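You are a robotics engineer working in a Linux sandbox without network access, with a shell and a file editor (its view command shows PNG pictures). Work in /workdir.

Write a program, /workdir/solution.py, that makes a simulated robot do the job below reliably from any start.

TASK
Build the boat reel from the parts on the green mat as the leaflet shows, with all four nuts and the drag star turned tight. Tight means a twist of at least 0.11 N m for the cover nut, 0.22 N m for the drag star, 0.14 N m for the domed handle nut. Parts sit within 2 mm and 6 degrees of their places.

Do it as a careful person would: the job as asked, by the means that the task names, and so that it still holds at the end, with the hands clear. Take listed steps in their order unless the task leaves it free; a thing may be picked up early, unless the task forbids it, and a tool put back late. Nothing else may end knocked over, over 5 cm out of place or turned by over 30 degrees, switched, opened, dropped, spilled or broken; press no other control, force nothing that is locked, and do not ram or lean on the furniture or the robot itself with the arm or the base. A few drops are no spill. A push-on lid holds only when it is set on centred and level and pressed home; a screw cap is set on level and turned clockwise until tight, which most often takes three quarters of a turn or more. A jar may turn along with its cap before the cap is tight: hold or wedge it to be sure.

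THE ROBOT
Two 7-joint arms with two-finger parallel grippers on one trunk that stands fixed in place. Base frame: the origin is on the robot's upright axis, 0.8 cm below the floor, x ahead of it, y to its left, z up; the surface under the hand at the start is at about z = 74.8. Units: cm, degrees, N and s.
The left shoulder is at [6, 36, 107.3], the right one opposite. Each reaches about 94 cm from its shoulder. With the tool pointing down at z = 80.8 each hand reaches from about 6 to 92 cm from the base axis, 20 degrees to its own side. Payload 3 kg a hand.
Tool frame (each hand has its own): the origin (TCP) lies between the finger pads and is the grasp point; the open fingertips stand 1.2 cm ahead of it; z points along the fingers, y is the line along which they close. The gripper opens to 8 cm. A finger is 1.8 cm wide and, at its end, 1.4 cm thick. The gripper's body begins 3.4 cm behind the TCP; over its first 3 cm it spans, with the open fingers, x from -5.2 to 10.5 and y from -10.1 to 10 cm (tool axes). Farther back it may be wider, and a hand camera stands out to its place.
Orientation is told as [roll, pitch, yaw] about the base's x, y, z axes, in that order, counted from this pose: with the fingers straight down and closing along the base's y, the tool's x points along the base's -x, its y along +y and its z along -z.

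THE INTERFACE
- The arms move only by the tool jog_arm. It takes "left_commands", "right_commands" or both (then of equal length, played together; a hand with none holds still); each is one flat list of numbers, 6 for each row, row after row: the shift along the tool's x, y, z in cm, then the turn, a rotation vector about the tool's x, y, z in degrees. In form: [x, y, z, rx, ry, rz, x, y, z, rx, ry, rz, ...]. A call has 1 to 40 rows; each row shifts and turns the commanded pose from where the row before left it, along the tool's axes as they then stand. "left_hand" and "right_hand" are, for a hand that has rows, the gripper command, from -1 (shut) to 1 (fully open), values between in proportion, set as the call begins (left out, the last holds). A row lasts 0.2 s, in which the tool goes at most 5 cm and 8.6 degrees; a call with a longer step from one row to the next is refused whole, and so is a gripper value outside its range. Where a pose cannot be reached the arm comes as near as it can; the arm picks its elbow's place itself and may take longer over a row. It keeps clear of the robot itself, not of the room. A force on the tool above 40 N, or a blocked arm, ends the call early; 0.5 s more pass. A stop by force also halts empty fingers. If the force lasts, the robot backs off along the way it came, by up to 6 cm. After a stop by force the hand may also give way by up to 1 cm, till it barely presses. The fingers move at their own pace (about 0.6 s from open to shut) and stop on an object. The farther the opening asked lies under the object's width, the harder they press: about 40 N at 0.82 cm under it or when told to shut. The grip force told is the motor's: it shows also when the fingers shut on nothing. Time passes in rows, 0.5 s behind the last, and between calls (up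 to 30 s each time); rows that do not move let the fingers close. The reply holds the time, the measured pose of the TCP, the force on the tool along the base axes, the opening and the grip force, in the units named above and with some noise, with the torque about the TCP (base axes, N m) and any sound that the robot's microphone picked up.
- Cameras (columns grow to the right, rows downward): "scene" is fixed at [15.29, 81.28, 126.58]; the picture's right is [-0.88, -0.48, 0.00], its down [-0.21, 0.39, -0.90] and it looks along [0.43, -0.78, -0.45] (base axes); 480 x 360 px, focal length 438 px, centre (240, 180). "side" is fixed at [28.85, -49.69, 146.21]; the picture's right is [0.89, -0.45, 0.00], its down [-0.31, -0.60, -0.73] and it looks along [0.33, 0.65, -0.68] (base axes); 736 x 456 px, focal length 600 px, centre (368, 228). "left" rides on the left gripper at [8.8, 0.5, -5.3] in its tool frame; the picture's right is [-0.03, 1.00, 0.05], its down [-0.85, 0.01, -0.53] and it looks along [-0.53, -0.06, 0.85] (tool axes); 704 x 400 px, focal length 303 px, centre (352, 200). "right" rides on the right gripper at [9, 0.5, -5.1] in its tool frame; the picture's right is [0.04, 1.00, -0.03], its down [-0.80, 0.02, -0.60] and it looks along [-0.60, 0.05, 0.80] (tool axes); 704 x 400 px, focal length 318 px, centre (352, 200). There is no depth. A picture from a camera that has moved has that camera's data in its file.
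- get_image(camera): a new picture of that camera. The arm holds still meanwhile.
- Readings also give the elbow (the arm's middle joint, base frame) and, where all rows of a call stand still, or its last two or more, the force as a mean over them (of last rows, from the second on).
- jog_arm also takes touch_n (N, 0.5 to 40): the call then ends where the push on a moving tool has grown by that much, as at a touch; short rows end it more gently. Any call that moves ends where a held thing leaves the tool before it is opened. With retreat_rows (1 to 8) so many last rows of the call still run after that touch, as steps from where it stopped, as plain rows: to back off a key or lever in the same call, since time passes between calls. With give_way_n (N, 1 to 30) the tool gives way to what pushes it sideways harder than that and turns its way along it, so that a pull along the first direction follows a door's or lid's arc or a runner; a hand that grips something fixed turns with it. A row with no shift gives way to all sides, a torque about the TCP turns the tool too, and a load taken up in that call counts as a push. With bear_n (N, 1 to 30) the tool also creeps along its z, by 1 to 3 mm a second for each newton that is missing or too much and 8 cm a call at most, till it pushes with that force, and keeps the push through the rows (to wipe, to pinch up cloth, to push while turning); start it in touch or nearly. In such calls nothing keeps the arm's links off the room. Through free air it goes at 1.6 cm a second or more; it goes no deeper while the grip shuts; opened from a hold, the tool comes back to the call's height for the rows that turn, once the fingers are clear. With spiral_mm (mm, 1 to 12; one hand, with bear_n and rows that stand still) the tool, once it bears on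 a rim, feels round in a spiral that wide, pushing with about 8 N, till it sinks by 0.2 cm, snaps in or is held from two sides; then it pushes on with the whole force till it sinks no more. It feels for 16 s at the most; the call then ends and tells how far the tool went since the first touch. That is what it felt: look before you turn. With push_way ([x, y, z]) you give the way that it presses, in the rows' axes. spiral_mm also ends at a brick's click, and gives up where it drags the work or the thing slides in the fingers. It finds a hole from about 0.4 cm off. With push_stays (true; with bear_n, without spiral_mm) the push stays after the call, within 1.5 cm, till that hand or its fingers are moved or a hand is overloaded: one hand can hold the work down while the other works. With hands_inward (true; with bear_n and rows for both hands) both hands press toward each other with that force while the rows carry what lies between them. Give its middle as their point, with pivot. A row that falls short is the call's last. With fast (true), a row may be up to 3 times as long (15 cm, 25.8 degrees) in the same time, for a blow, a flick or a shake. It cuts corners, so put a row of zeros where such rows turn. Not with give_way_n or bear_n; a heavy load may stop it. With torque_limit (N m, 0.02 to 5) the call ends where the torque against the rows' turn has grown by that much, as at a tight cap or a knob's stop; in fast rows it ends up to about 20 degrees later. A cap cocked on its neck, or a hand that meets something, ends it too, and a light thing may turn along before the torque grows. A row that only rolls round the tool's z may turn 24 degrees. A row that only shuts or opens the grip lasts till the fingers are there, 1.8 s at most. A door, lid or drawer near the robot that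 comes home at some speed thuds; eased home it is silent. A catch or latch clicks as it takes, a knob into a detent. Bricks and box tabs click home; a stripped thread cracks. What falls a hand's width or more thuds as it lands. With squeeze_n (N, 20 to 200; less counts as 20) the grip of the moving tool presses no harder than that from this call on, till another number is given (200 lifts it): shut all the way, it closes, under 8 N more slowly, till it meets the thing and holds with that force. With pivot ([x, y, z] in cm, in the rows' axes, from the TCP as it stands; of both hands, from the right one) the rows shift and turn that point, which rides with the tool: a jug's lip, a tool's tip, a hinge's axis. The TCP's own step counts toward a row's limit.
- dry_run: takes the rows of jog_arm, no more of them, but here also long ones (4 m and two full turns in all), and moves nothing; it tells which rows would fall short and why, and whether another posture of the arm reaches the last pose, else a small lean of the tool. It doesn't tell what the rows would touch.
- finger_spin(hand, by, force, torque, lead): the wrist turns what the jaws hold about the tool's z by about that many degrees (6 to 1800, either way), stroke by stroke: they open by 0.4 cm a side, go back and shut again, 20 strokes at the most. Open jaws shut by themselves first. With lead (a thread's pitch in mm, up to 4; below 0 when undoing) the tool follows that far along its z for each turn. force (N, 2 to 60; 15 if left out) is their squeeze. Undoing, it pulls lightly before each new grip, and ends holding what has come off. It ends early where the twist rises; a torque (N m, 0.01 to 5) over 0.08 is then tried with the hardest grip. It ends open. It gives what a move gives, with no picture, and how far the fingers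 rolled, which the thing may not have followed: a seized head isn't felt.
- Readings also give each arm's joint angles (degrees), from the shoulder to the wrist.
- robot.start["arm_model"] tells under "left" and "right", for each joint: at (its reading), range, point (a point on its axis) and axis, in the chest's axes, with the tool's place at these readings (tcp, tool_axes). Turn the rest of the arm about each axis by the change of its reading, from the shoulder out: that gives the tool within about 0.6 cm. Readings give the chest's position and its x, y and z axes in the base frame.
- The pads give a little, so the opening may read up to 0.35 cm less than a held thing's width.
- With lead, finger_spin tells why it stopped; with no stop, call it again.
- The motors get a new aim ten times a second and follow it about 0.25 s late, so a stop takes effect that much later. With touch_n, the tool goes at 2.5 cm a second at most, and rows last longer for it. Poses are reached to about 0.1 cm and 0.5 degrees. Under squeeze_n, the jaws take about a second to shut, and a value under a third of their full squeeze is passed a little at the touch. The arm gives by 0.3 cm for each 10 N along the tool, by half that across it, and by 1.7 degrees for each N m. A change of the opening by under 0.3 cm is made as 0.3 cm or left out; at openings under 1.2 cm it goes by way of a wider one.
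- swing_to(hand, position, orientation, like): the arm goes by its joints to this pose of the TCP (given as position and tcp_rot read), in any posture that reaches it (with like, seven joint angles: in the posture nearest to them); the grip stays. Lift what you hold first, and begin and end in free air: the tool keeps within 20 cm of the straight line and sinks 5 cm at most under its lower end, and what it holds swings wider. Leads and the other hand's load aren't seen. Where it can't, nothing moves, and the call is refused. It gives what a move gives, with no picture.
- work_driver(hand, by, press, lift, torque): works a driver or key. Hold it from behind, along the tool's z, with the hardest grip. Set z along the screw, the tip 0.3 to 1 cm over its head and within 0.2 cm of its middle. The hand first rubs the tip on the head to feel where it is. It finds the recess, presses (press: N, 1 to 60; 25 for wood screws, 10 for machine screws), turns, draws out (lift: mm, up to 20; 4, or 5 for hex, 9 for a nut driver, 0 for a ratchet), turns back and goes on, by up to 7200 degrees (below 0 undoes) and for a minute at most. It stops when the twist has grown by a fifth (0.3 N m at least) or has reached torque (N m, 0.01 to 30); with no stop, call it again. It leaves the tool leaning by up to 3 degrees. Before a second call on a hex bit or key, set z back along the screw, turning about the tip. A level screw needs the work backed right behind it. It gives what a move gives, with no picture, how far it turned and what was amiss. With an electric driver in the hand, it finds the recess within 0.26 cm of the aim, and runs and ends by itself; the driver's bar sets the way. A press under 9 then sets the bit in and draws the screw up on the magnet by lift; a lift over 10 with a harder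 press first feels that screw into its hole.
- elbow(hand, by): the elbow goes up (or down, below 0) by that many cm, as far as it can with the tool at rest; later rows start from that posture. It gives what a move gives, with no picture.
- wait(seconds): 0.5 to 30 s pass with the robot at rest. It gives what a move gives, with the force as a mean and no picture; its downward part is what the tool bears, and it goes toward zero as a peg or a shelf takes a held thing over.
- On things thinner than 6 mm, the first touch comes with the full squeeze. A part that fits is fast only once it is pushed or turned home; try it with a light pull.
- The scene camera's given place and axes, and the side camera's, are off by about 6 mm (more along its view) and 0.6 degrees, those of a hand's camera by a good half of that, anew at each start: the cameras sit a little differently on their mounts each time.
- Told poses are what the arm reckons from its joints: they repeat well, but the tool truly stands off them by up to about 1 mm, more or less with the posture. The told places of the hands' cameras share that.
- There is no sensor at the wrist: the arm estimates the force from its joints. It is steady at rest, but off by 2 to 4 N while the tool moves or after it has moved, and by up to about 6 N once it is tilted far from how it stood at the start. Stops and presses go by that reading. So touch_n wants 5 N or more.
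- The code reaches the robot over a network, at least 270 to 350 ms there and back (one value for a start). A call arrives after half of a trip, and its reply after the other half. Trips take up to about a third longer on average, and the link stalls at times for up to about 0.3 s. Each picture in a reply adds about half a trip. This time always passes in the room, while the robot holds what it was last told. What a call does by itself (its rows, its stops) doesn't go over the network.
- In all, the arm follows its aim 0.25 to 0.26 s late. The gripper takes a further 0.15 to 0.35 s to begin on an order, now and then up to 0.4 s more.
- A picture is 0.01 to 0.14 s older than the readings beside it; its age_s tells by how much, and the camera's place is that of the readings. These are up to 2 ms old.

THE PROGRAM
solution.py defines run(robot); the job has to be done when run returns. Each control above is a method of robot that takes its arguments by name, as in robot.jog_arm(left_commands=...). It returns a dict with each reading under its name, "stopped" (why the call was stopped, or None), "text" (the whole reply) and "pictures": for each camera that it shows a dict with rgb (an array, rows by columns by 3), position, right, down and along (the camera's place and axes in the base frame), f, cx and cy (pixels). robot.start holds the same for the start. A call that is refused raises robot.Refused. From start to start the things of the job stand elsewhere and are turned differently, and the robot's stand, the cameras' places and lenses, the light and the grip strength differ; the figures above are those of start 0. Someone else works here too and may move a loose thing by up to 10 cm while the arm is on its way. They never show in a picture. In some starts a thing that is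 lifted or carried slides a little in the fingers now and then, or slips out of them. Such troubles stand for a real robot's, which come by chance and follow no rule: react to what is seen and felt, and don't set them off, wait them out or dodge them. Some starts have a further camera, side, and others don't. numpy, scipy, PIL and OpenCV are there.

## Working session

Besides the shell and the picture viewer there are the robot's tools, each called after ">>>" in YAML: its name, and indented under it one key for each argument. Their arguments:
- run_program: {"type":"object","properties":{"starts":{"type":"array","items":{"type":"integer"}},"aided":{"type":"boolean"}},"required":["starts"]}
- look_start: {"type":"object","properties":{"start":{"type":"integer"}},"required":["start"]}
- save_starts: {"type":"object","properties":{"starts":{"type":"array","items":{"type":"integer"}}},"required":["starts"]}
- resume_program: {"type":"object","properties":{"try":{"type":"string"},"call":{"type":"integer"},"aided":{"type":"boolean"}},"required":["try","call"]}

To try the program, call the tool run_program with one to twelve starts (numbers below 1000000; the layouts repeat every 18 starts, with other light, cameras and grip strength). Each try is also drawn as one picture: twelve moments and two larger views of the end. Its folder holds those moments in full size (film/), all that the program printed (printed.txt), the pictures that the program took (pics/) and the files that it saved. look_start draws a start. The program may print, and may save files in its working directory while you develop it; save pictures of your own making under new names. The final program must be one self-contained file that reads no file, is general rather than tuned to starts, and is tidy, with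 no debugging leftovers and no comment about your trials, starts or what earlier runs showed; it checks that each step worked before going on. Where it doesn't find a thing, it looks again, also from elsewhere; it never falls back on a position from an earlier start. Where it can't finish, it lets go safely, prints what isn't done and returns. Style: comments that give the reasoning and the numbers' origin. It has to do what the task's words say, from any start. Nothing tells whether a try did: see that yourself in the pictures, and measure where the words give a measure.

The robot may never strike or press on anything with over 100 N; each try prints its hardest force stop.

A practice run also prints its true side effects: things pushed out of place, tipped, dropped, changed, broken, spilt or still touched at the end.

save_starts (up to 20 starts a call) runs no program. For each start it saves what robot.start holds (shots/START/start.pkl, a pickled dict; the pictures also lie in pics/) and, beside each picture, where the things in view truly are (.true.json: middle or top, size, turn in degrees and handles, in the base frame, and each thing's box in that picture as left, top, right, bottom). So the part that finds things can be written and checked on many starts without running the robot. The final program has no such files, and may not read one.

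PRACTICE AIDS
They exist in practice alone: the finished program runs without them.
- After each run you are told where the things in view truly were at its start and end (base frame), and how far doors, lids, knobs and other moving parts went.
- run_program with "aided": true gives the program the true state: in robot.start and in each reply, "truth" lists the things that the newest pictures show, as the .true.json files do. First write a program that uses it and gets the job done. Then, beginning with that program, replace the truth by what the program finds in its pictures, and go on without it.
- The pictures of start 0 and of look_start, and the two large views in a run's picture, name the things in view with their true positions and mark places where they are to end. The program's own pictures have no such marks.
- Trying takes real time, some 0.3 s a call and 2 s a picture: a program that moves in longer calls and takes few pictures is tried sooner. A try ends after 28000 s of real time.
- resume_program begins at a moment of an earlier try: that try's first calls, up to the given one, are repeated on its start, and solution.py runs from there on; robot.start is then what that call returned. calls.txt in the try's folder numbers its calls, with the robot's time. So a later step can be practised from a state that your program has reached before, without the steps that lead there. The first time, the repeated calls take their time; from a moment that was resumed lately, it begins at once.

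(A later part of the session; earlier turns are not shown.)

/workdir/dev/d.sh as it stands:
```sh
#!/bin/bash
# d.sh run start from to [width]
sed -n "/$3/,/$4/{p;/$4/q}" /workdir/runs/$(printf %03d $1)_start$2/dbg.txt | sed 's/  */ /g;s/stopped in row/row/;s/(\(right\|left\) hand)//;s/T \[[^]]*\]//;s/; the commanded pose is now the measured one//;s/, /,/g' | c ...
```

>>> run_program:
  starts: [2,3,4,10,14,16,18,23,25,47,55,71]
  aided: true

```text
start 2: the program ran to its end; ended at 1179 s after 424 calls; force stops 0; side effects: none; picture: runs/030_start2/film.png
truly, at the start (base frame, cm): red sealed bearing middle [44.6, -9.0, 74.2], turned -155.0 degrees; boat reel spool middle [70.8, -9.1, 77.5], turned -90.0 degrees; gear bridge middle [42.8, 28.5, 77.3], turned -26.0 degrees; pinion gear middle [52.8, 24.6, 74.5], turned 57.0 degrees; dark ratchet wheel middle [72.2, -18.1, 75.9], turned 87.0 degrees; brass drive gear middle [52.2, 15.1, 74.2], turned -148.0 degrees; carbon drag disc middle [64.3, -18.0, 75.8], turned 101.0 degrees; pressure plate middle [51.0, 14.7, 75.1], turned 112.0 degrees; gear cover middle [66.2, 25.4, 75.6], turned 173.0 degrees; white spacer sleeve middle [75.0, -26.8, 74.6], turned -176.0 degrees; twin grip handle middle [50.4, 6.8, 75.2], turned -158.0 degrees; cover nut middle [41.7, 16.8, 74.3], turned 2.0 degrees; cover nut middle [48.8, 1.4, 74.3], turned -70.0 degrees; cover nut middle [76.5, 7.1, 74.3], turned 97.0 degrees; drag star middle [50.7, -11.1, 74.2], turned 65.0 degrees; domed handle nut middle [49.0, -18.3, 74.4], turned -74.0 degrees
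truly, at the end (base frame, cm): red sealed bearing middle [44.6, -9.0, 74.2], turned -155.0 degrees; boat reel spool middle [54.2, -4.7, 77.3], turned 57.0 degrees; gear bridge middle [42.8, 28.5, 77.3], turned -26.0 degrees; pinion gear middle [60.3, 29.2, 74.5], turned 135.0 degrees; dark ratchet wheel middle [56.2, -14.7, 73.9], turned 56.0 degrees; brass drive gear middle [52.2, 15.1, 74.2], turned -148.0 degrees; carbon drag disc middle [64.3, -18.0, 75.8], turned 101.0 degrees; pressure plate middle [51.0, 14.7, 75.1], turned 112.0 degrees; gear cover middle [66.2, 25.4, 75.6], turned 173.0 degrees; white spacer sleeve middle [75.0, -26.8, 74.6], turned -176.0 degrees; twin grip handle middle [50.4, 6.8, 75.2], turned -158.0 degrees; cover nut middle [51.6, 24.6, 74.3], turned 54.0 degrees; cover nut middle [48.8, 1.4, 74.3], turned -70.0 degrees; cover nut middle [76.5, 7.3, 74.3], turned 98.0 degrees; drag star middle [50.7, -11.1, 74.2], turned 65.0 degrees; domed handle nut middle [42.5, 17.9, 74.4], turned 47.0 degrees
== ratchet wheel h3 t59 [54.1 -4.   5. ] t54 -> ok [ 56.2 -14.7   0.2] t0 calls 66 175
== spool h10 t34 [79.1  5.5  3.6] t90 -> ok [54.2 -4.7  3.6] t0 calls 190 273
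== pinion h3 t35 [46.6 19.   0.8] t90 -> ok [60.3 29.2  0.8] t180 calls 289 361
== cover nut h1 t48 [51.6 24.6  0.6] t0 -> ok [51.6 24.6  0.6] t0 calls 378 394
== handle nut h6 t52 [42.5 17.9  0.7] t0 -> ok [42.5 17.9  0.7] t0 calls 410 424

start 3: the program ran to its end; ended at 1098 s after 403 calls; force stops 0; side effects: boat bearing on the floor; picture: runs/030_start3/film.png
truly, at the start (base frame, cm): red sealed bearing middle [58.9, 17.6, 73.6], turned 10.0 degrees; boat reel spool middle [54.8, 5.2, 76.6], turned 123.0 degrees; gear bridge middle [46.4, 19.9, 76.7], turned 51.0 degrees; pinion gear middle [59.4, 12.5, 73.8], turned -115.0 degrees; dark ratchet wheel middle [67.7, -29.0, 75.2], turned -88.0 degrees; brass drive gear middle [41.4, -19.1, 73.6], turned -164.0 degrees; carbon drag disc middle [60.0, -29.3, 75.1], turned -88.0 degrees; pressure plate middle [67.7, 7.3, 73.5], turned -116.0 degrees; gear cover middle [68.6, 17.0, 74.9], turned -106.0 degrees; white spacer sleeve middle [52.4, -9.6, 73.9], turned -73.0 degrees; twin grip handle middle [45.4, -6.3, 74.5], turned -113.0 degrees; cover nut middle [47.5, -16.5, 73.7], turned -67.0 degrees; cover nut middle [51.5, -24.8, 73.7], turned -65.0 degrees; cover nut middle [51.5, -3.1, 73.7], turned 62.0 degrees; drag star middle [70.4, -10.2, 73.6], turned -68.0 degrees; domed handle nut middle [46.7, -26.4, 73.8], turned 10.0 degrees
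truly, at the end (base frame, cm): red sealed bearing middle [66.0, 152.8, 0.1], turned 60.0 degrees; boat reel spool middle [50.9, 3.4, 76.6], turned -177.0 degrees; gear bridge middle [46.4, 19.9, 76.7], turned 51.0 degrees; pinion gear middle [52.2, -8.3, 73.8], turned -120.0 degrees; dark ratchet wheel middle [45.0, 3.3, 73.3], turned -97.0 degrees; brass drive gear middle [41.4, -19.1, 73.6], turned -164.0 degrees; carbon drag disc middle [60.0, -29.3, 75.1], turned -88.0 degrees; pressure plate middle [67.7, 7.3, 73.5], turned -116.0 degrees; gear cover middle [74.2, 14.8, 74.9], turned -104.0 degrees; white spacer sleeve middle [50.5, 11.2, 73.9], turned -21.0 degrees; twin grip handle middle [45.4, -6.3, 74.5], turned -113.0 degrees; cover nut middle [47.5, -16.5, 73.7], turned -67.0 degrees; cover nut middle [57.0, 17.4, 73.7], turned 162.0 degrees; cover nut middle [49.7, -2.8, 73.7], turned 58.0 degrees; drag star middle [70.4, -10.2, 73.6], turned -68.0 degrees; domed handle nut middle [46.7, -26.4, 73.8], turned 10.0 degrees
== ratchet wheel h3 t55 [40.2  9.3  0.2] t180 -> ok [45.   3.3  0.2] t0 calls 66 144
== spool h10 t30 [52.8 -2.   3.5] t90 -> ok [50.9  3.4  3.5] t0 calls 160 222
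== bearing h6 t36 [ 65.9 152.6 -72.9] t90 -> ok [ 66.  152.8 -73. ] t90 calls 237 307
== spacer sleeve h6 t43 [44.3  9.6  0.7] t90 -> ok [50.5 11.2  0.8] t180 calls 322 370
== pinion h1 t52 [52.2 -8.3  0.7] t0 -> ok [52.2 -8.3  0.7] t0 calls 386 403

start 4: the program ran to its end; ended at 3341 s after 994 calls; force stops 0; side effects: boat ratchet on the floor; picture: runs/030_start4/film.png
truly, at the start (base frame, cm): red sealed bearing middle [75.6, 18.2, 73.6], turned -35.0 degrees; boat reel spool middle [74.3, 7.8, 76.8], turned -77.0 degrees; gear bridge middle [39.7, 40.1, 76.6], turned 67.0 degrees; pinion gear middle [53.2, 6.9, 73.9], turned -139.0 degrees; dark ratchet wheel middle [77.5, -0.3, 75.2], turned -79.0 degrees; brass drive gear middle [44.8, 25.2, 73.6], turned -78.0 degrees; carbon drag disc middle [70.3, -2.0, 75.1], turned 113.0 degrees; pressure plate middle [44.2, 17.1, 73.6], turned -40.0 degrees; gear cover middle [56.1, 40.5, 74.9], turned 93.0 degrees; white spacer sleeve middle [52.2, 24.9, 73.9], turned 104.0 degrees; twin grip handle middle [47.1, 3.4, 74.6], turned 2.0 degrees; cover nut middle [60.9, 7.4, 73.7], turned 147.0 degrees; cover nut middle [73.5, 24.9, 73.7], turned -91.0 degrees; cover nut middle [59.3, 29.0, 73.7], turned -78.0 degrees; drag star middle [52.2, 14.3, 73.6], turned -93.0 degrees; domed handle nut middle [55.5, -4.7, 73.8], turned 80.0 degrees
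truly, at the end (base frame, cm): 
== spool h10 t23 [63.3  7.3  3.6] t0 -> ok [46.4  9.7  3.4] t0 calls 69 102
FAILED ratchet wheel it is not where it was seen before
FAILED ratchet wheel it was not found
FAILED ratchet wheel it is not where it was seen before
FAILED ratchet wheel it is not where it was seen before
== ratchet wheel h3 t59 [ 12.9  -0.2 -73.7] t171 -> GAVE UP [ 12.9  -0.2 -73.7] t171 calls 118 393
FAILED spacer sleeve it slipped out of the fingers
FAILED spacer sleeve it is not where it was seen before
FAILED spacer sleeve it cannot be set on its foot
== spacer sleeve h6 t54 [52.2 24.9  0.7] t0 -> ok [52.2 24.9  0.8] t0 calls 410 831
== cover nut h1 t36 [59.3 29.   0.5] t0 -> ok [59.3 29.   0.5] t0 calls 863 934
FAILED bearing it slipped out of the fingers
== bearing h3 t58 [75.6 18.2  0.4] t0 -> ok [75.6 18.2  0.5] t0 calls 977 994

start 10: the program ran to its end; ended at 1252 s after 405 calls; force stops 0; side effects: boat star was dropped, not set down; picture: runs/030_start10/film.png
truly, at the start (base frame, cm): red sealed bearing middle [62.7, 22.9, 73.8], turned -54.0 degrees; boat reel spool middle [68.1, -8.9, 77.1], turned -91.0 degrees; gear bridge middle [47.5, 37.3, 76.9], turned 102.0 degrees; pinion gear middle [42.2, 24.0, 74.0], turned -126.0 degrees; dark ratchet wheel middle [69.4, -18.0, 75.5], turned -91.0 degrees; brass drive gear middle [62.4, -0.1, 73.8], turned -101.0 degrees; carbon drag disc middle [61.5, -17.8, 75.4], turned -91.0 degrees; pressure plate middle [41.4, -16.4, 73.7], turned 83.0 degrees; gear cover middle [65.5, 37.1, 75.2], turned 55.0 degrees; white spacer sleeve middle [72.3, 11.1, 74.1], turned 136.0 degrees; twin grip handle middle [55.3, 19.7, 74.8], turned 81.0 degrees; cover nut middle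 [40.2, -1.1, 73.9], turned -94.0 degrees; cover nut middle [46.5, -9.5, 73.9], turned 142.0 degrees; cover nut middle [52.5, 6.3, 73.9], turned 2.0 degrees; drag star middle [49.2, -1.5, 73.8], turned 75.0 degrees; domed handle nut middle [77.0, -10.4, 74.0], turned -99.0 degrees
truly, at the end (base frame, cm): 
FAILED pressure plate it slipped out of the fingers
== pressure plate h3 t56 [44.  17.6  0.4] t180 -> ok [53.9  5.6  0.8] t137 calls 67 121
FAILED drag star it is not where it was seen before
FAILED drag star the hand met something on the way down to it
FAILED drag star the hand met something on the way down to it
FAILED drag star the hand met something on the way down to it
FAILED drag star the hand met something on the way down to it
== drag star h6 t65 [46.5 16.6  8.5] t65 -> GAVE UP [46.5 16.6  8.5] t65 calls 151 224
== spacer sleeve h3 t39 [72.3 11.1  0.8] t0 -> ok [72.3 11.1  0.8] t0 calls 244 261
== cover nut h3 t48 [40.2 -1.1  0.6] t0 -> ok [40.2 -1.1  0.6] t0 calls 276 292
FAILED cover nut it is not where it was seen before
FAILED cover nut no hand
FAILED cover nut no hand
FAILED cover nut no hand
== bearing h6 t49 [62.7 22.9  0.5] t0 -> GAVE UP [62.7 22.9  0.5] t0 calls 342 405

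start 14: the program ran to its end; ended at 1730 s after 601 calls; force stops 0; side effects: none; picture: runs/030_start14/film.png
truly, at the start (base frame, cm): red sealed bearing middle [67.5, 11.4, 75.0], turned 107.0 degrees; boat reel spool middle [67.6, -4.6, 78.2], turned -60.0 degrees; gear bridge middle [39.9, 31.7, 78.1], turned 146.0 degrees; pinion gear middle [72.3, 12.1, 75.3], turned 21.0 degrees; dark ratchet wheel middle [73.1, -11.7, 76.6], turned -60.0 degrees; brass drive gear middle [52.8, 15.6, 75.0], turned 145.0 degrees; carbon drag disc middle [66.4, -15.5, 76.6], turned -60.0 degrees; pressure plate middle [74.9, 6.8, 75.0], turned -61.0 degrees; gear cover middle [62.2, 25.3, 76.4], turned 89.0 degrees; white spacer sleeve middle [62.6, 14.8, 75.3], turned -53.0 degrees; twin grip handle middle [47.1, 5.1, 76.0], turned 41.0 degrees; cover nut middle [44.6, -22.1, 75.1], turned -73.0 degrees; cover nut middle [45.0, -3.8, 75.1], turned 12.0 degrees; cover nut middle [50.8, -1.1, 75.1], turned -23.0 degrees; drag star middle [48.5, -10.6, 75.0], turned -136.0 degrees; domed handle nut middle [40.6, -12.7, 75.2], turned -127.0 degrees
truly, at the end (base frame, cm): red sealed bearing middle [46.7, 30.9, 75.0], turned 23.0 degrees; boat reel spool middle [56.6, -15.5, 78.0], turned -59.0 degrees; gear bridge middle [39.9, 31.7, 78.1], turned 146.0 degrees; pinion gear middle [72.3, 12.1, 75.3], turned 21.0 degrees; dark ratchet wheel middle [73.1, -11.7, 76.6], turned -60.0 degrees; brass drive gear middle [53.1, 15.5, 75.0], turned 147.0 degrees; carbon drag disc middle [66.4, -15.5, 76.6], turned -60.0 degrees; pressure plate middle [38.9, 13.0, 75.0], turned -176.0 degrees; gear cover middle [62.2, 25.3, 76.4], turned 89.0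 degrees; white spacer sleeve middle [46.1, 13.5, 75.3], turned 69.0 degrees; twin grip handle middle [47.1, 5.1, 76.0], turned 41.0 degrees; cover nut middle [44.6, 19.4, 75.3], turned -165.0 degrees; cover nut middle [45.0, -3.8, 75.1], turned 12.0 degrees; cover nut middle [50.8, -1.1, 75.1], turned -23.0 degrees; drag star middle [48.5, -10.6, 75.0], turned -136.0 degrees; domed handle nut middle [40.6, -12.7, 75.2], turned -127.0 degrees
== pressure plate h3 t69 [36.4  7.5  0.5] t180 -> ok [44.6 12.5  0.5] t0 calls 67 123
== spool h10 t26 [46.6 17.   3.5] t17 -> ok [ 56.6 -15.5   3.5] t0 calls 140 171
FAILED cover nut it was not found
FAILED cover nut it was not found
FAILED cover nut it was not found
FAILED cover nut it was not found
== cover nut h1 t54 [51.4 25.8  0.8] t48 -> GAVE UP [44.8 19.5  0.8] t90 calls 186 427
== spacer sleeve h6 t37 [50.4 22.7  0.7] t90 -> ok [46.1 13.5  0.8] t180 calls 442 552
== bearing h3 t43 [46.7 30.9  0.5] t180 -> ok [46.7 30.9  0.5] t180 calls 586 601

start 16: the program ran to its end; ended at 1790 s after 628 calls; force stops 0; side effects: boat pinion is still touched; picture: runs/030_start16/film.png
truly, at the start (base frame, cm): red sealed bearing middle [52.3, -5.1, 75.3], turned 72.0 degrees; boat reel spool middle [61.1, -15.6, 78.5], turned -98.0 degrees; gear bridge middle [52.5, 25.8, 78.3], turned 89.0 degrees; pinion gear middle [45.8, 6.3, 75.6], turned -21.0 degrees; dark ratchet wheel middle [61.1, -24.4, 76.9], turned -77.0 degrees; brass drive gear middle [54.5, 12.7, 75.3], turned -20.0 degrees; carbon drag disc middle [53.7, -23.3, 76.8], turned -90.0 degrees; pressure plate middle [77.3, 0.6, 75.3], turned -13.0 degrees; gear cover middle [76.0, 25.9, 76.6], turned -21.0 degrees; white spacer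 sleeve middle [44.0, -23.1, 75.6], turned -2.0 degrees; twin grip handle middle [44.4, -10.7, 76.3], turned -136.0 degrees; cover nut middle [58.0, -5.7, 75.4], turned 17.0 degrees; cover nut middle [68.4, 20.5, 75.4], turned -165.0 degrees; cover nut middle [41.6, -17.7, 75.4], turned -38.0 degrees; drag star middle [51.2, 5.3, 75.3], turned 93.0 degrees; domed handle nut middle [51.0, -1.7, 75.5], turned 58.0 degrees
truly, at the end (base frame, cm): red sealed bearing middle [52.3, -5.1, 75.3], turned 72.0 degrees; boat reel spool middle [61.1, -15.6, 78.5], turned -98.0 degrees; gear bridge middle [52.5, 25.8, 78.3], turned 89.0 degrees; pinion gear middle [48.5, -1.7, 78.0], turned -98.0 degrees; dark ratchet wheel middle [60.5, 17.8, 75.0], turned 55.0 degrees; brass drive gear middle [54.5, 12.7, 75.3], turned -20.0 degrees; carbon drag disc middle [53.7, -23.3, 76.8], turned -90.0 degrees; pressure plate middle [48.4, 11.9, 75.3], turned 165.0 degrees; gear cover middle [76.0, 25.9, 76.6], turned -21.0 degrees; white spacer sleeve middle [44.0, -23.1, 75.6], turned -2.0 degrees; twin grip handle middle [44.4, -10.7, 76.3], turned -136.0 degrees; cover nut middle [58.0, -5.7, 75.4], turned 17.0 degrees; cover nut middle [68.4, 20.5, 75.4], turned -165.0 degrees; cover nut middle [41.6, -17.7, 75.4], turned -38.0 degrees; drag star middle [51.2, 5.3, 75.3], turned 93.0 degrees; domed handle nut middle [51.0, -1.7, 75.5], turned 58.0 degrees
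== pressure plate h6 t61 [70.  13.   0.5] t180 -> ok [48.4 11.9  0.3] t0 calls 81 138
== ratchet wheel h3 t55 [66.7 15.3  0.2] t180 -> ok [60.5 17.8 -0. ] t0 calls 156 235
FAILED pinion there is no free place for it
FAILED pinion there is no free place for it
FAILED pinion there is no free place for it
FAILED pinion there is no free place for it
== pinion h6 t54 [ 43.4 -18.4   0.6] t90 -> GAVE UP [48.5 -1.7  3.1] t90 calls 250 628
FAILED pinion there is no free place for it
FAILED pinion there is no free place for it
no drop cover nut there is no free place for it
FAILED pinion there is no free place for it
FAILED pinion there is no free place for it
no drop spacer sleeve there is no free place for it

start 18: the program ran to its end; ended at 2552 s after 758 calls; force stops 0; side effects: boat ratchet on the floor; boat press on the floor; picture: runs/030_start18/film.png
truly, at the start (base frame, cm): red sealed bearing middle [80.1, 13.3, 75.3], turned 154.0 degrees; boat reel spool middle [66.8, 32.7, 78.5], turned -80.0 degrees; gear bridge middle [41.9, 32.4, 78.5], turned 74.0 degrees; pinion gear middle [47.6, 15.3, 75.6], turned 95.0 degrees; dark ratchet wheel middle [77.2, -10.2, 77.0], turned -80.0 degrees; brass drive gear middle [46.5, 20.3, 75.3], turned 69.0 degrees; carbon drag disc middle [69.3, -11.6, 76.9], turned -80.0 degrees; pressure plate middle [58.5, -4.1, 75.3], turned -13.0 degrees; gear cover middle [63.9, 43.8, 76.7], turned -6.0 degrees; white spacer sleeve middle [76.7, 19.1, 75.7], turned -49.0 degrees; twin grip handle middle [57.0, 28.3, 76.3], turned 164.0 degrees; cover nut middle [46.9, -5.4, 75.4], turned -128.0 degrees; cover nut middle [55.2, 2.7, 75.4], turned 72.0 degrees; cover nut middle [53.8, 20.4, 75.4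], turned 71.0 degrees; drag star middle [46.3, 8.8, 75.3], turned 173.0 degrees; domed handle nut middle [52.2, -14.0, 75.6], turned -11.0 degrees
truly, at the end (base frame, cm): red sealed bearing middle [49.4, -12.4, 75.3], turned 116.0 degrees; boat reel spool middle [66.8, 32.7, 78.5], turned -80.0 degrees; gear bridge middle [41.9, 32.4, 78.5], turned 74.0 degrees; pinion gear middle [48.4, 1.2, 75.6], turned -13.0 degrees; dark ratchet wheel middle [28.7, -37.3, 1.0], turned -100.0 degrees; brass drive gear middle [46.5, 20.3, 75.3], turned 69.0 degrees; carbon drag disc middle [69.3, -11.6, 76.9], turned -80.0 degrees; pressure plate middle [17.9, 28.8, 1.3], turned 22.0 degrees; gear cover middle [63.9, 43.8, 76.7], turned -6.0 degrees; white spacer sleeve middle [76.7, 19.1, 75.7], turned -49.0 degrees; twin grip handle middle [57.0, 28.3, 76.3], turned 164.0 degrees; cover nut middle [46.9, -5.4, 75.4], turned -128.0 degrees; cover nut middle [55.2, 2.7, 75.4], turned 71.0 degrees; cover nut middle [53.8, 20.4, 75.4], turned 71.0 degrees; drag star middle [46.3, 8.8, 75.3], turned 173.0 degrees; domed handle nut middle [64.4, -18.6, 75.6], turned 158.0 degrees
FAILED ratchet wheel it was not found
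FAILED ratchet wheel it was not found
FAILED ratchet wheel it was not found
FAILED ratchet wheel it is not where it was seen before
== ratchet wheel h3 t57 [ 28.7 -37.3 -73.9] t0 -> GAVE UP [ 28.7 -37.3 -73.9] t0 calls 66 270
FAILED pressure plate it was not found
FAILED pressure plate it is not where it was seen before
FAILED pressure plate it was not found
FAILED pressure plate it was not found
== pressure plate h6 t64 [ 17.9  28.8 -73.6] t180 -> GAVE UP [ 17.9  28.8 -73.6] t180 calls 288 496
== bearing h3 t51 [ 49.4 -12.4   0.4] t180 -> ok [ 49.4 -12.4   0.4] t180 calls 513 528
== pinion h1 t47 [56.7 -9.1  0.7] t90 -> ok [48.4  1.2  0.7] t180 calls 544 704
== handle nut h6 t58 [ 64.4 -18.6   0.7] t0 -> ok [ 64.4 -18.6   0.7] t0 calls 719 758

start 23: the program ran to its end; ended at 1625 s after 575 calls; force stops 0; side effects: boat bearing on the floor; wind cone0 was pushed out of place; the hand isn't clear of boat spool; picture: runs/030_start23/film.png
truly, at the start (base frame, cm): red sealed bearing middle [38.5, 11.7, 75.3], turned 36.0 degrees; boat reel spool middle [70.2, -6.1, 78.5], turned -88.0 degrees; gear bridge middle [37.1, 31.5, 78.4], turned -46.0 degrees; pinion gear middle [44.3, -19.3, 75.5], turned -47.0 degrees; dark ratchet wheel middle [71.9, -14.8, 76.9], turned -109.0 degrees; brass drive gear middle [37.9, -9.0, 75.3], turned 18.0 degrees; carbon drag disc middle [64.2, -15.0, 76.8], turned 101.0 degrees; pressure plate middle [48.3, -15.0, 75.2], turned 110.0 degrees; gear cover middle [55.2, 27.7, 76.6], turned -52.0 degrees; white spacer sleeve middle [46.7, 30.0, 75.6], turned -92.0 degrees; twin grip handle middle [51.0, 1.3, 76.2], turned -50.0 degrees; cover nut middle [35.8, 3.9, 75.4], turned 105.0 degrees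; cover nut middle [76.0, -21.0, 75.4], turned 50.0 degrees; cover nut middle [65.8, 16.1, 75.4], turned 92.0 degrees; drag star middle [39.9, 2.7, 75.3], turned -161.0 degrees; domed handle nut middle [46.2, -6.0, 75.5], turned -40.0 degrees
truly, at the end (base frame, cm): red sealed bearing middle [17.3, -57.1, 1.9], turned -115.0 degrees; boat reel spool middle [54.5, -8.3, 78.3], turned 72.0 degrees; gear bridge middle [37.1, 31.5, 78.4], turned -46.0 degrees; pinion gear middle [44.3, -19.3, 75.5], turned -47.0 degrees; dark ratchet wheel middle [46.6, -0.3, 75.0], turned 90.0 degrees; brass drive gear middle [37.9, -9.0, 75.3], turned 18.0 degrees; carbon drag disc middle [64.2, -15.0, 76.8], turned 101.0 degrees; pressure plate middle [48.3, -15.0, 75.2], turned 110.0 degrees; gear cover middle [55.2, 27.7, 76.6], turned -52.0 degrees; white spacer sleeve middle [59.7, 11.3, 77.8], turned 102.0 degrees; twin grip handle middle [51.0, 1.3, 76.2], turned -50.0 degrees; cover nut middle [35.8, 3.9, 75.4], turned 105.0 degrees; cover nut middle [76.0, -21.0, 75.4], turned 50.0 degrees; cover nut middle [65.8, 16.1, 75.4], turned 92.0 degrees; drag star middle [39.9, 2.7, 75.3], turned -161.0 degrees; domed handle nut middle [46.5, -8.3, 75.7], turned 35.0 degrees
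FAILED spool it slipped out of the fingers
== spool h10 t33 [ 50.8 -40.5   3.4] t17 -> ok [54.5 -8.3  3.4] t0 calls 65 144
== ratchet wheel h3 t60 [ 42.1 -12.9   5.2] t55 -> ok [46.6 -0.3  0.2] t0 calls 160 235
== handle nut h6 t55 [ 43.7 -12.1   0.7] t180 -> ok [42.9 -3.6  1. ] t90 calls 251 376
FAILED spacer sleeve it slipped out of the fingers
FAILED spacer sleeve it was not found
no drop spacer sleeve it was not found
FAILED bearing it was not found
== bearing h6 t37 [ 17.3 -57.1 -72.9] t90 -> ok [ 17.3 -57.1 -73. ] t90 calls 453 575

start 25: the program ran to its end; ended at 614 s after 223 calls; force stops 0; side effects: boat nut1 was dropped, not set down; picture: runs/030_start25/film.png
truly, at the start (base frame, cm): red sealed bearing middle [54.7, 1.4, 73.6], turned -90.0 degrees; boat reel spool middle [67.7, -14.0, 76.8], turned -68.0 degrees; gear bridge middle [50.9, 24.0, 76.7], turned -26.0 degrees; pinion gear middle [47.2, 13.2, 73.9], turned -175.0 degrees; dark ratchet wheel middle [72.3, -21.8, 75.3], turned -55.0 degrees; brass drive gear middle [51.4, 9.8, 73.6], turned 165.0 degrees; carbon drag disc middle [65.0, -24.5, 75.2], turned 103.0 degrees; pressure plate middle [74.8, 10.7, 73.6], turned -147.0 degrees; gear cover middle [70.8, 30.6, 75.0], turned -141.0 degrees; white spacer sleeve middle [75.8, 14.9, 74.0], turned -165.0 degrees; twin grip handle middle [45.9, -21.3, 74.6], turned 102.0 degrees; cover nut middle [46.8, -1.9, 73.7], turned -47.0 degrees; cover nut middle [43.5, -6.0, 73.7], turned 112.0 degrees; cover nut middle [63.2, 16.9, 73.7], turned -119.0 degrees; drag star middle [56.6, 14.0, 73.6], turned -117.0 degrees; domed handle nut middle [78.9, -0.3, 73.9], turned 8.0 degrees
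truly, at the end (base frame, cm): red sealed bearing middle [54.7, 1.4, 73.6], turned -90.0 degrees; boat reel spool middle [54.2, -6.9, 76.7], turned 155.0 degrees; gear bridge middle [50.9, 24.0, 76.7], turned -26.0 degrees; pinion gear middle [48.7, -15.4, 73.9], turned 65.0 degrees; dark ratchet wheel middle [72.3, -21.8, 75.3], turned -55.0 degrees; brass drive gear middle [51.4, 9.8, 73.6], turned 165.0 degrees; carbon drag disc middle [65.0, -24.5, 75.2], turned 103.0 degrees; pressure plate middle [42.1, -13.8, 73.6], turned 12.0 degrees; gear cover middle [70.8, 30.6, 75.0], turned -141.0 degrees; white spacer sleeve middle [46.0, -9.1, 74.0], turned -132.0 degrees; twin grip handle middle [45.8, -21.9, 74.6], turned 106.0 degrees; cover nut middle [46.8, -1.9, 73.7], turned -47.0 degrees; cover nut middle [51.4, -20.5, 73.7], turned 10.0 degrees; cover nut middle [63.2, 16.9, 73.7], turned -119.0 degrees; drag star middle [56.6, 14.0, 73.6], turned -117.0 degrees; domed handle nut middle [78.9, -0.3, 73.9], turned 8.0 degrees
== pressure plate h6 t63 [ 42.1 -13.8   0.4] t0 -> ok [ 42.1 -13.8   0.4] t0 calls 66 82
== spool h10 t27 [ 45.6 -12.3   3.4] t18 -> ok [54.2 -6.9  3.5] t0 calls 97 127
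== cover nut h6 t47 [ 51.4 -20.5   0.5] t0 -> ok [ 51.4 -20.5   0.5] t0 calls 144 160
== pinion h3 t41 [ 48.7 -15.4   0.7] t0 -> ok [ 48.7 -15.4   0.7] t0 calls 176 190
== spacer sleeve h1 t55 [46.  -9.1  0.8] t180 -> ok [46.  -9.1  0.8] t180 calls 207 223

start 47: the program ran to its end; ended at 2207 s after 830 calls; force stops 0; side effects: none; picture: runs/030_start47/film.png
truly, at the start (base frame, cm): red sealed bearing middle [74.9, 31.1, 75.1], turned 148.0 degrees; boat reel spool middle [76.0, 14.0, 78.3], turned -72.0 degrees; gear bridge middle [46.6, 42.8, 78.1], turned 42.0 degrees; pinion gear middle [62.4, 12.7, 75.4], turned 78.0 degrees; dark ratchet wheel middle [79.9, 6.3, 76.7], turned -72.0 degrees; brass drive gear middle [65.9, 38.5, 75.1], turned 63.0 degrees; carbon drag disc middle [72.8, 3.9, 76.6], turned -72.0 degrees; pressure plate middle [54.4, 2.7, 75.1], turned -178.0 degrees; gear cover middle [66.7, 54.8, 76.4], turned -111.0 degrees; white spacer sleeve middle [46.0, 19.7, 75.5], turned -161.0 degrees; twin grip handle middle [52.1, 21.8, 76.1], turned -99.0 degrees; cover nut middle [58.3, 40.8, 75.2], turned 48.0 degrees; cover nut middle [54.8, -4.9, 75.2], turned -139.0 degrees; cover nut middle [47.2, 14.0, 75.2], turned -112.0 degrees; drag star middle [63.6, 3.3, 75.1], turned -173.0 degrees; domed handle nut middle [52.8, 30.2, 75.4], turned -136.0 degrees
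truly, at the end (base frame, cm): red sealed bearing middle [50.3, 4.6, 75.1], turned -172.0 degrees; boat reel spool middle [76.0, 14.0, 78.3], turned -72.0 degrees; gear bridge middle [46.6, 42.8, 78.1], turned 42.0 degrees; pinion gear middle [62.4, 12.7, 75.4], turned 78.0 degrees; dark ratchet wheel middle [58.0, 7.4, 74.9], turned 113.0 degrees; brass drive gear middle [65.9, 38.5, 75.1], turned 63.0 degrees; carbon drag disc middle [72.8, 3.9, 76.6], turned -72.0 degrees; pressure plate middle [48.4, 17.8, 75.1], turned -119.0 degrees; gear cover middle [66.7, 54.8, 76.4], turned -111.0 degrees; white spacer sleeve middle [58.1, -1.2, 75.5], turned -22.0 degrees; twin grip handle middle [52.0, 21.9, 76.1], turned -100.0 degrees; cover nut middle [58.3, 40.8, 75.2], turned 48.0 degrees; cover nut middle [54.7, -5.0, 75.2], turned -139.0 degrees; cover nut middle [47.2, 14.0, 75.2], turned -112.0 degrees; drag star middle [63.6, 3.3, 75.1], turned -173.0 degrees; domed handle nut middle [56.4, 17.4, 75.4], turned -170.0 degrees
== pressure plate h3 t61 [48.4 17.8  0.5] t0 -> ok [48.4 17.8  0.4] t0 calls 67 83
== ratchet wheel h6 t57 [46.3 -1.9  0.2] t180 -> ok [57.9  7.4  0.2] t0 calls 100 230
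== handle nut h3 t39 [56.1 -3.6  0.7] t180 -> ok [56.4 17.4  0.7] t0 calls 245 291
FAILED spacer sleeve it cannot be set on its foot
FAILED spacer sleeve it cannot be set on its foot
== spacer sleeve h3 t44 [52.1  3.5  0.8] t90 -> ok [58.1 -1.2  0.9] t0 calls 308 798
== bearing h1 t46 [50.3  4.6  0.4] t0 -> ok [50.3  4.6  0.4] t0 calls 814 830

start 55: the program ran to its end; ended at 2470 s after 754 calls; force stops 0; side effects: boat bearing on the floor; picture: runs/030_start55/film.png
truly, at the start (base frame, cm): red sealed bearing middle [78.5, 19.0, 75.3], turned 116.0 degrees; boat reel spool middle [80.5, -5.7, 78.5], turned -59.0 degrees; gear bridge middle [50.0, 27.4, 78.4], turned -68.0 degrees; pinion gear middle [52.4, 8.1, 75.5], turned -88.0 degrees; dark ratchet wheel middle [86.2, -12.6, 76.9], turned -59.0 degrees; brass drive gear middle [46.7, 7.1, 75.3], turned -118.0 degrees; carbon drag disc middle [79.6, -16.5, 76.8], turned -59.0 degrees; pressure plate middle [64.9, -21.0, 75.3], turned 151.0 degrees; gear cover middle [67.3, 37.6, 76.6], turned 83.0 degrees; white spacer sleeve middle [80.3, 10.6, 75.6], turned -106.0 degrees; twin grip handle middle [67.4, 21.9, 76.3], turned 52.0 degrees; cover nut middle [65.1, -13.1, 75.4], turned 112.0 degrees; cover nut middle [59.2, -1.5, 75.4], turned 28.0 degrees; cover nut middle [66.7, -5.0, 75.4], turned 174.0 degrees; drag star middle [55.0, 3.0, 75.3], turned -78.0 degrees; domed handle nut middle [72.8, 1.3, 75.5], turned -76.0 degrees
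truly, at the end (base frame, cm): red sealed bearing middle [38.4, -17.8, 1.3], turned 13.0 degrees; boat reel spool middle [55.2, 3.3, 78.3], turned 142.0 degrees; gear bridge middle [50.1, 27.4, 78.4], turned -68.0 degrees; pinion gear middle [52.4, 8.1, 75.5], turned -88.0 degrees; dark ratchet wheel middle [57.1, 15.2, 75.0], turned 16.0 degrees; brass drive gear middle [46.7, 7.1, 75.3], turned -118.0 degrees; carbon drag disc middle [79.6, -16.5, 76.8], turned -59.0 degrees; pressure plate middle [64.9, -21.0, 75.3], turned 151.0 degrees; gear cover middle [67.3, 37.6, 76.6], turned 83.0 degrees; white spacer sleeve middle [80.3, 10.6, 75.6], turned -106.0 degrees; twin grip handle middle [67.4, 21.9, 76.3], turned 52.0 degrees; cover nut middle [65.1, -13.1, 75.4], turned 112.0 degrees; cover nut middle [50.2, -10.7, 75.6], turned -48.0 degrees; cover nut middle [66.7, -5.0, 75.4], turned 174.0 degrees; drag star middle [58.9, -13.3, 75.3], turned 143.0 degrees; domed handle nut middle [18.7, 1.3, 5.5], turned -24.0 degrees
== ratchet wheel h6 t59 [47.5 21.2  0.2] t0 -> ok [57.1 15.2  0.1] t0 calls 67 101
FAILED drag star it is not where it was seen before
== drag star h6 t69 [ 58.9 -13.3   0.5] t0 -> ok [ 58.9 -13.3   0.5] t0 calls 132 146
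FAILED bearing it was not found
FAILED bearing it was not found
FAILED bearing it was not found
FAILED bearing it was not found
== bearing h3 t49 [ 38.4 -17.8 -73.6] t0 -> GAVE UP [ 38.4 -17.8 -73.5] t0 calls 162 369
FAILED spool no hand
FAILED spool it was not found
FAILED spool it was not found
FAILED spool it was not found
== handle nut h6 t56 [ 18.7   1.3 -69.3] t90 -> GAVE UP [ 18.7   1.3 -69.3] t90 calls 401 641
FAILED cover nut it was not found
== cover nut h6 t55 [ 50.2 -10.7   0.7] t90 -> ok [ 50.2 -10.7   0.8] t90 calls 658 754

start 71: the program ran to its end; ended at 1334 s after 462 calls; force stops 0; side effects: none; picture: runs/030_start71/film.png
truly, at the start (base frame, cm): red sealed bearing middle [50.8, -21.3, 74.0], turned 75.0 degrees; boat reel spool middle [51.7, -4.0, 77.0], turned 41.0 degrees; gear bridge middle [52.3, 18.2, 77.1], turned -68.0 degrees; pinion gear middle [67.9, -12.6, 74.2], turned 70.0 degrees; dark ratchet wheel middle [77.8, -28.4, 75.6], turned -84.0 degrees; brass drive gear middle [55.9, 6.5, 74.0], turned -121.0 degrees; carbon drag disc middle [70.2, -29.0, 75.6], turned 87.0 degrees; pressure plate middle [67.8, 10.3, 74.0], turned -140.0 degrees; gear cover middle [69.4, 18.6, 75.4], turned 57.0 degrees; white spacer sleeve middle [79.5, -12.8, 74.3], turned -90.0 degrees; twin grip handle middle [52.3, -29.0, 75.0], turned -163.0 degrees; cover nut middle [50.8, -13.4, 74.1], turned 174.0 degrees; cover nut middle [45.3, 2.9, 74.1], turned 19.0 degrees; cover nut middle [76.7, 12.2, 74.1], turned 118.0 degrees; drag star middle [58.8, -14.0, 74.0], turned -83.0 degrees; domed handle nut middle [60.2, -20.4, 74.2], turned 35.0 degrees
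truly, at the end (base frame, cm): red sealed bearing middle [50.8, -21.3, 74.0], turned 75.0 degrees; boat reel spool middle [51.7, -4.0, 77.0], turned 41.0 degrees; gear bridge middle [52.3, 18.2, 77.1], turned -68.0 degrees; pinion gear middle [45.0, -16.4, 74.2], turned -44.0 degrees; dark ratchet wheel middle [77.8, -28.4, 75.6], turned -84.0 degrees; brass drive gear middle [55.9, 6.5, 74.0], turned -121.0 degrees; carbon drag disc middle [70.2, -29.0, 75.6], turned 87.0 degrees; pressure plate middle [60.2, 11.2, 74.0], turned 170.0 degrees; gear cover middle [69.4, 18.6, 75.4], turned 57.0 degrees; white spacer sleeve middle [54.2, -14.8, 74.3], turned -120.0 degrees; twin grip handle middle [52.3, -29.0, 75.0], turned -163.0 degrees; cover nut middle [50.9, -13.2, 74.1], turned 173.0 degrees; cover nut middle [45.3, 2.9, 74.1], turned 19.0 degrees; cover nut middle [76.7, 12.2, 74.1], turned 118.0 degrees; drag star middle [58.8, -14.0, 74.0], turned -83.0 degrees; domed handle nut middle [56.2, -19.0, 74.2], turned -162.0 degrees
== pressure plate h3 t66 [64.3 14.6  0.4] t180 -> ok [60.2 11.2  0.4] t0 calls 66 121
FAILED pressure plate no plan
FAILED pressure plate no plan
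no drop spool no plan
== handle nut h3 t54 [49.  11.7  0.9] t90 -> ok [ 56.2 -19.    0.6] t0 calls 138 404
== pinion h3 t42 [ 45.  -16.4   0.6] t0 -> ok [ 45.  -16.4   0.6] t0 calls 419 433
== spacer sleeve h6 t36 [ 54.2 -14.8   0.7] t0 -> ok [ 54.2 -14.8   0.7] t0 calls 448 462
```

```bash
cd /workdir/dev; cat > c.sh <<'E'
#!/bin/bash
# c.sh run start from to [width]: compact story
./d.sh "$1" "$2" "$3" "$4" 400 | grep -E "^(MOVE|FAILED|DROPPED| found| lies| SLID|CHECK)|thud" | sed 's/^ \[\([0-9]*\)\].*thud.*/ [\1] thud/;s/\(CHECKPOINT [0-9]* [0-9]*\).*/\1/;s/ rake 0.0//;s/ stroke 0//;s/CHECKPOINT/CK/' | cut -c1-${5:-150}
E
chmod +x c.sh; ./c.sh 30 71 "DROPPED handle nut" "MOVE pinion"; echo; ./c.sh 30 47 "DROPPED spacer" "MOVE bearing" | grep -v "found [^s]\|found spool" | head -24;  echo; ./c.sh 30 18 "DROPPED pinion" "MOVE handle"| grep -v "found [^p]"
```

```text
DROPPED handle nut [49. 11.7 0.9] t90
CK 15 139
 found 55 bearing 0.91 [ 50.72 -21.32 73.57] t0 err [-0.08 -0.02 0.06] t0
 found 55 bridge 0.90 [52.36 18.1 73.69] t0 err [ 0.06 -0.11 0.17] t0
 found 55 cover nut 0.89 [ 50.76 -13.38 73.59] t1 err [-0.03 0.02 0.08] t0
 found 55 cover nut 0.89 [76.72 12.12 73.6 ] t1 err [ 0.03 -0.08 0.09] t0
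 found 55 gear cover 0.87 [69.45 18.59 73.67] t0 err [ 0.03 -0.01 0.12] t0
 found 55 drag disc 0.87 [ 70.2 -29.01 75.42] t2 err [-0. -0.01 -0.13] t0
 found 55 spool 0.86 [51.67 -3.95 73.59] t0 err [-0.03 0.06 0.09] t0
 found 55 ratchet wheel 0.85 [ 77.77 -28.49 75.52] t0 err [-0.03 -0.09 0.01] t0
 found 55 spacer sleeve 0.85 [ 79.46 -12.79 73.52] t0 err [-0.04 0.01 0.02] t0
 found 55 drive gear 0.83 [55.96 6.5 73.59] t1 err [ 0.06 -0.01 0.06] t0
 found 55 pinion 0.78 [ 67.86 -12.61 73.58] t2 err [-0.03 -0.03 0.06] t0
 found 55 handle 0.78 [ 52.23 -29. 73.55] t0 err [-0.07 -0.01 0.05] t0
 found 55 cover nut 0.78 [45.32 2.93 73.63] t3 err [0.05 0.02 0.1 ] t0
 found 55 drag star 0.73 [ 58.72 -13.79 73.54] t0 err [-0.05 -0.03 0.03] t0
 found 55 pressure plate 0.70 [60.26 11.14 73.55] t0 err [ 0.06 -0.06 0.04] t0
 found 55 handle nut 0.61 [49.07 11.61 73.68] t2 err [ 0.06 -0.11 0.35] t90
 lies handle nut [56,57,58] 30 0.47 t0 lo0.2; 37 0.39 t89 lo-0.1; 20 0.38 t180 lo0.3; err [ 0. -0.03 0.2 ] t90
MOVE handle nut ('left','cost 18.9 tilt 0 yaw 180')
 found 77 bridge 0.92 [52.37 18.08 73.64] t0 err [ 0.06 -0.15 0.09] t0
 found 77 bearing 0.91 [ 50.73 -21.34 73.57] t0 err [-0.07 -0.03 0.06] t0
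 found 77 cover nut 0.89 [ 50.75 -13.35 73.59] t3 err [-0.04 0.02 0.07] t0
 found 77 cover nut 0.88 [76.74 12.12 73.58] t1 err [ 0.04 -0.09 0.08] t0
 found 77 drag disc 0.87 [ 70.2 -29. 75.45] t2 err [ 0. 0. -0.1] t0
 found 77 gear cover 0.87 [69.42 18.58 73.65] t0 err [ 0.01 -0.03 0.11] t0
 found 77 spool 0.86 [51.66 -3.95 73.6 ] t0 err [-0.03 0.05 0.09] t0
 found 77 spacer sleeve 0.85 [ 79.43 -12.84 73.56] t2 err [-0.06 -0.02 0.04] t0
 found 77 ratchet wheel 0.84 [ 77.76 -28.46 75.54] t0 err [-0.04 -0.06 0.03] t0
 found 77 drive gear 0.84 [55.97 6.49 73.61] t1 err [ 0.07 -0.01 0.08] t0
 found 77 pinion 0.79 [ 67.92 -12.66 73.56] t2 err [ 0.01 -0.05 0.04] t0
 found 77 handle 0.77 [ 52.24 -29. 73.57] t0 err [-0.06 -0.01 0.06] t0
 found 77 cover nut 0.78 [45.35 2.89 73.64] t1 err [ 0.07 -0.01 0.13] t0
 found 77 drag star 0.74 [ 58.73 -13.81 73.53] t1 err [-0.04 -0.05 0.02] t0
 found 77 pressure plate 0.70 [60.24 11.13 73.51] t1 err [ 0.04 -0.07 0. ] t0
 found 77 handle nut 0.58 [52.75 7.89 73.54] t0 err [ 0.05 -0.11 0.34] t90
 lies handle nut [78,79,80] 28 0.43 t0 lo-0.2; 51 0.50 t89 lo0.0; 23 0.41 t180 lo0.1; err [ 0.04 -0.06 0.42] t90
MOVE handle nut ('right','cost 16.4 tilt 0 yaw 492')
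 found 99 bearing 0.91 [ 50.71 -21.33 73.54] t1 err [-0.08 -0.03 0.02] t0
 found 99 bridge 0.90 [52.37 18.11 73.7 ] t0 err [ 0.06 -0.11 0.18] t0
 found 99 cover nut 0.89 [ 50.73 -13.34 73.58] t3 err [-0.05 0.04 0.05] t0
 found 99 cover nut 0.88 [76.71 12.13 73.58] t0 err [ 0.01 -0.07 0.08] t0
 found 99 gear cover 0.88 [69.42 18.6 73.64] t0 err [ 0.01 -0. 0.12] t0
 found 99 ratchet wheel 0.87 [ 77.75 -28.46 75.54] t0 err [-0.05 -0.06 0.03] t0
 found 99 drag disc 0.87 [ 70.21 -28.98 75.5 ] t2 err [ 0.01 0.02 -0.05] t0
 found 99 spool 0.86 [51.65 -3.94 73.58] t0 err [-0.05 0.07 0.08] t0
 found 99 spacer sleeve 0.85 [ 79.43 -12.82 73.58] t1 err [-0.07 -0.01 0.07] t0
 found 99 drive gear 0.83 [55.98 6.51 73.6 ] t1 err [0.08 0. 0.07] t0
 found 99 pinion 0.79 [ 67.9 -12.64 73.57] t1 err [-0.01 -0.02 0.05] t0
 found 99 handle 0.78 [ 52.23 -29. 73.53] t0 err [-0.07 -0.01 0.03] t0
 found 99 cover nut 0.78 [45.35 2.89 73.67] t3 err [0.08 0. 0.15] t0
 found 99 drag star 0.74 [ 58.72 -13.79 73.53] t0 err [-0.05 -0.03 0.02] t0
 found 99 pressure plate 0.70 [60.23 11.17 73.53] t0 err [ 0.03 -0.03 0.02] t0
 found 99 handle nut 0.54 [48.67 7.04 74.59] t90 err [ 0.05 -0.04 0.34] t90
 lies handle nut [100,101,102] 32 0.47 t0 lo0.4; 40 0.45 t89 lo0.1; 22 0.40 t180 lo-0.1; err [ 0.03 -0.04 0.44] t90
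MOVE handle nut ('right','cost 6.7 tilt -20 yaw -19')
 found 121 bridge 0.93 [52.36 18.08 73.56] t0 err [ 0.05 -0.13 0.04] t0
 found 121 bearing 0.91 [ 50.71 -21.35 73.54] t1 err [-0.08 -0.04 0.03] t0
 found 121 cover nut 0.89 [ 50.8 -13.2 73.57] t3 err [-0.07 -0.01 0.05] t0
 found 121 cover nut 0.88 [76.69 12.12 73.58] t1 err [ 0.01 -0.09 0.07] t0
 found 121 gear cover 0.87 [69.44 18.6 73.67] t1 err [ 0.03 -0. 0.12] t0
 found 121 drag disc 0.87 [ 70.21 -29.03 75.41] t2 err [ 0.01 -0.02 -0.13] t0
 found 121 ratchet wheel 0.86 [ 77.76 -28.47 75.53] t0 err [-0.04 -0.07 0.03] t0
 found 121 spool 0.85 [51.65 -3.93 73.56] t0 err [-0.04 0.07 0.06] t0
 found 121 spacer sleeve 0.85 [ 79.46 -12.79 73.53] t0 err [-0.05 0.01 0.03] t0
 found 121 drive gear 0.83 [55.96 6.5 73.57] t1 err [ 0.07 -0.01 0.04] t0
 found 121 pinion 0.78 [ 67.85 -12.63 73.58] t2 err [-0.02 -0.04 0.05] t0
 found 121 handle 0.78 [ 52.22 -29.02 73.53] t0 err [-0.08 -0.03 0.03] t0
 found 121 cover nut 0.77 [45.34 2.93 73.63] t2 err [0.05 0.02 0.11] t0
 found 121 drag star 0.74 [ 58.72 -13.81 73.51] t1 err [-0.05 -0.04 0. ] t0
 found 121 pressure plate 0.80 [60.27 11.18 73.59] t3 err [ 0.05 -0.01 0.01] t0
 found 121 handle nut 0.55 [ 49.32 -16.95 74.55] t90 err [-0.08 0. 0.1 ] t90
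 lies handle nut [122,123,124] 27 0.49 t0 lo0.1; 43 0.47 t89 lo0.0; 19 0.40 t180 lo0.3; err [ 0.03 -0.06 0.12] t90
MOVE handle nut ('left','cost 13.3 tilt -20 yaw 369')
 found 132 handle nut 0.83 [49.9 8.94 73.55] t0 err [ 0. -0.06 0.05] t180
 lies handle nut [133,134,135] 80 0.77 t0 lo-0.0; 10 0.34 t89 lo0.1; 102 0.78 t180 lo0.1; err [-0.03 -0.01 0.17] t180
MOVE handle nut ('right','cost 8.7 tilt -20 yaw 466')
 found 143 handle nut 0.85 [ 56.13 -18.96 73.58] t0 err [-0.07 0.04 0.08] t0
 lies handle nut [144,145,146] 144 0.85 t0 lo-0.0; 16 0.37 t89 lo-0.2; 92 0.60 t180 lo0.0; err [-0.06 0.02 0.04] t0
MOVE pinion ('right','cost 2.9 tilt 0 yaw 200')

DROPPED spacer sleeve [52.1 3.5 0.8] t90
CK 12 309
 lies spacer sleeve [103,104,105] 5 0.28 t0 lo0.2; 86 0.68 t89 lo0.0; err [0.01 0.02 0.24] t90
MOVE spacer sleeve ('right','cost 5.6 tilt -20 yaw 82')
 lies spacer sleeve [114,115,116] 4 0.30 t0 lo-0.1; 102 0.68 t89 lo0.1; err [-0. -0.03 0.37] t90
MOVE spacer sleeve ('left','cost 6.0 tilt -20 yaw 23')
 lies spacer sleeve [125,126,127] 12 0.33 t0 lo-0.2; 113 0.72 t89 lo-0.1; err [-0.02 -0.03 0.27] t90
MOVE spacer sleeve ('left','cost 6.6 tilt -20 yaw 32')
 lies spacer sleeve [136,137,138] 0 0.26 t0 lo-0.1; 105 0.69 t89 lo-0.0; err [-0.05 0.02 0.29] t90
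MOVE spacer sleeve ('left','cost 7.7 tilt -20 yaw 30')
 lies spacer sleeve [147,148,149] 4 0.28 t0 lo-0.1; 87 0.70 t89 lo-0.0; err [0.03 0.02 0.3 ] t90
MOVE spacer sleeve ('left','cost 8.1 tilt -14 yaw 28')
 lies spacer sleeve [158,159,160] 4 0.28 t0 lo0.1; 104 0.70 t89 lo-0.1; err [-0.01 -0.02 0.14] t90
MOVE spacer sleeve ('right','cost 9.0 tilt -20 yaw 82')
 lies spacer sleeve [169,170,171] 14 0.33 t0 lo0.3; 91 0.69 t89 lo0.1; err [-0. 0. 0.34] t90
MOVE spacer sleeve ('left','cost 5.8 tilt -20 yaw 26')
FAILED it cannot be set on its foot
CK 12 530
 lies spacer sleeve [180,181,182] 6 0.29 t0 lo-0.2; 109 0.72 t89 lo-0.1; err [-0.08 -0.06 0.16] t90
MOVE spacer sleeve ('left','cost 6.2 tilt -20 yaw 28')
 lies spacer sleeve [191,192,193] 2 0.28 t0 lo-0.2; 105 0.70 t89 lo-0.1; err [ 0.05 -0.05 0.12] t90
MOVE spacer sleeve ('right','cost 9.1 tilt -14 yaw 82')
 lies spacer sleeve [202,203,204] 16 0.34 t0 lo0.0; 94 0.69 t89 lo0.1; err [-0.03 -0.04 0.25] t90
MOVE spacer sleeve ('left','cost 5.8 tilt -20 yaw 26')

DROPPED pinion [56.7 -9.1 0.7] t90
CK 4 545
 lies pinion [238,239,240] 0 -0.06 t0 lo-0.2; 58 0.54 t89 lo0.1; err [-0.08 -0.03 0.43] t90
MOVE pinion ('left','cost 9.0 tilt -20 yaw 65')
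 lies pinion [249,250,251] 0 -0.05 t0 lo-0.0; 11 0.34 t89 lo0.3; err [-0.07 0.04 0.65] t90
MOVE pinion ('right','cost 8.0 tilt -20 yaw 84')
 lies pinion [271,272,273] 0 -0.10 t0 lo0.3; 60 0.56 t89 lo0.2; err [-0.08 0.12 0.32] t90
MOVE pinion ('right','cost 7.4 tilt -20 yaw -11')
 lies pinion [282,283,284] 12 0.51 t0 lo0.0; -12 0.21 t89 lo0.1; err [0.07 0.02 0.13] t180
MOVE handle nut ('right','cost 3.9 tilt 0 yaw -70')
```

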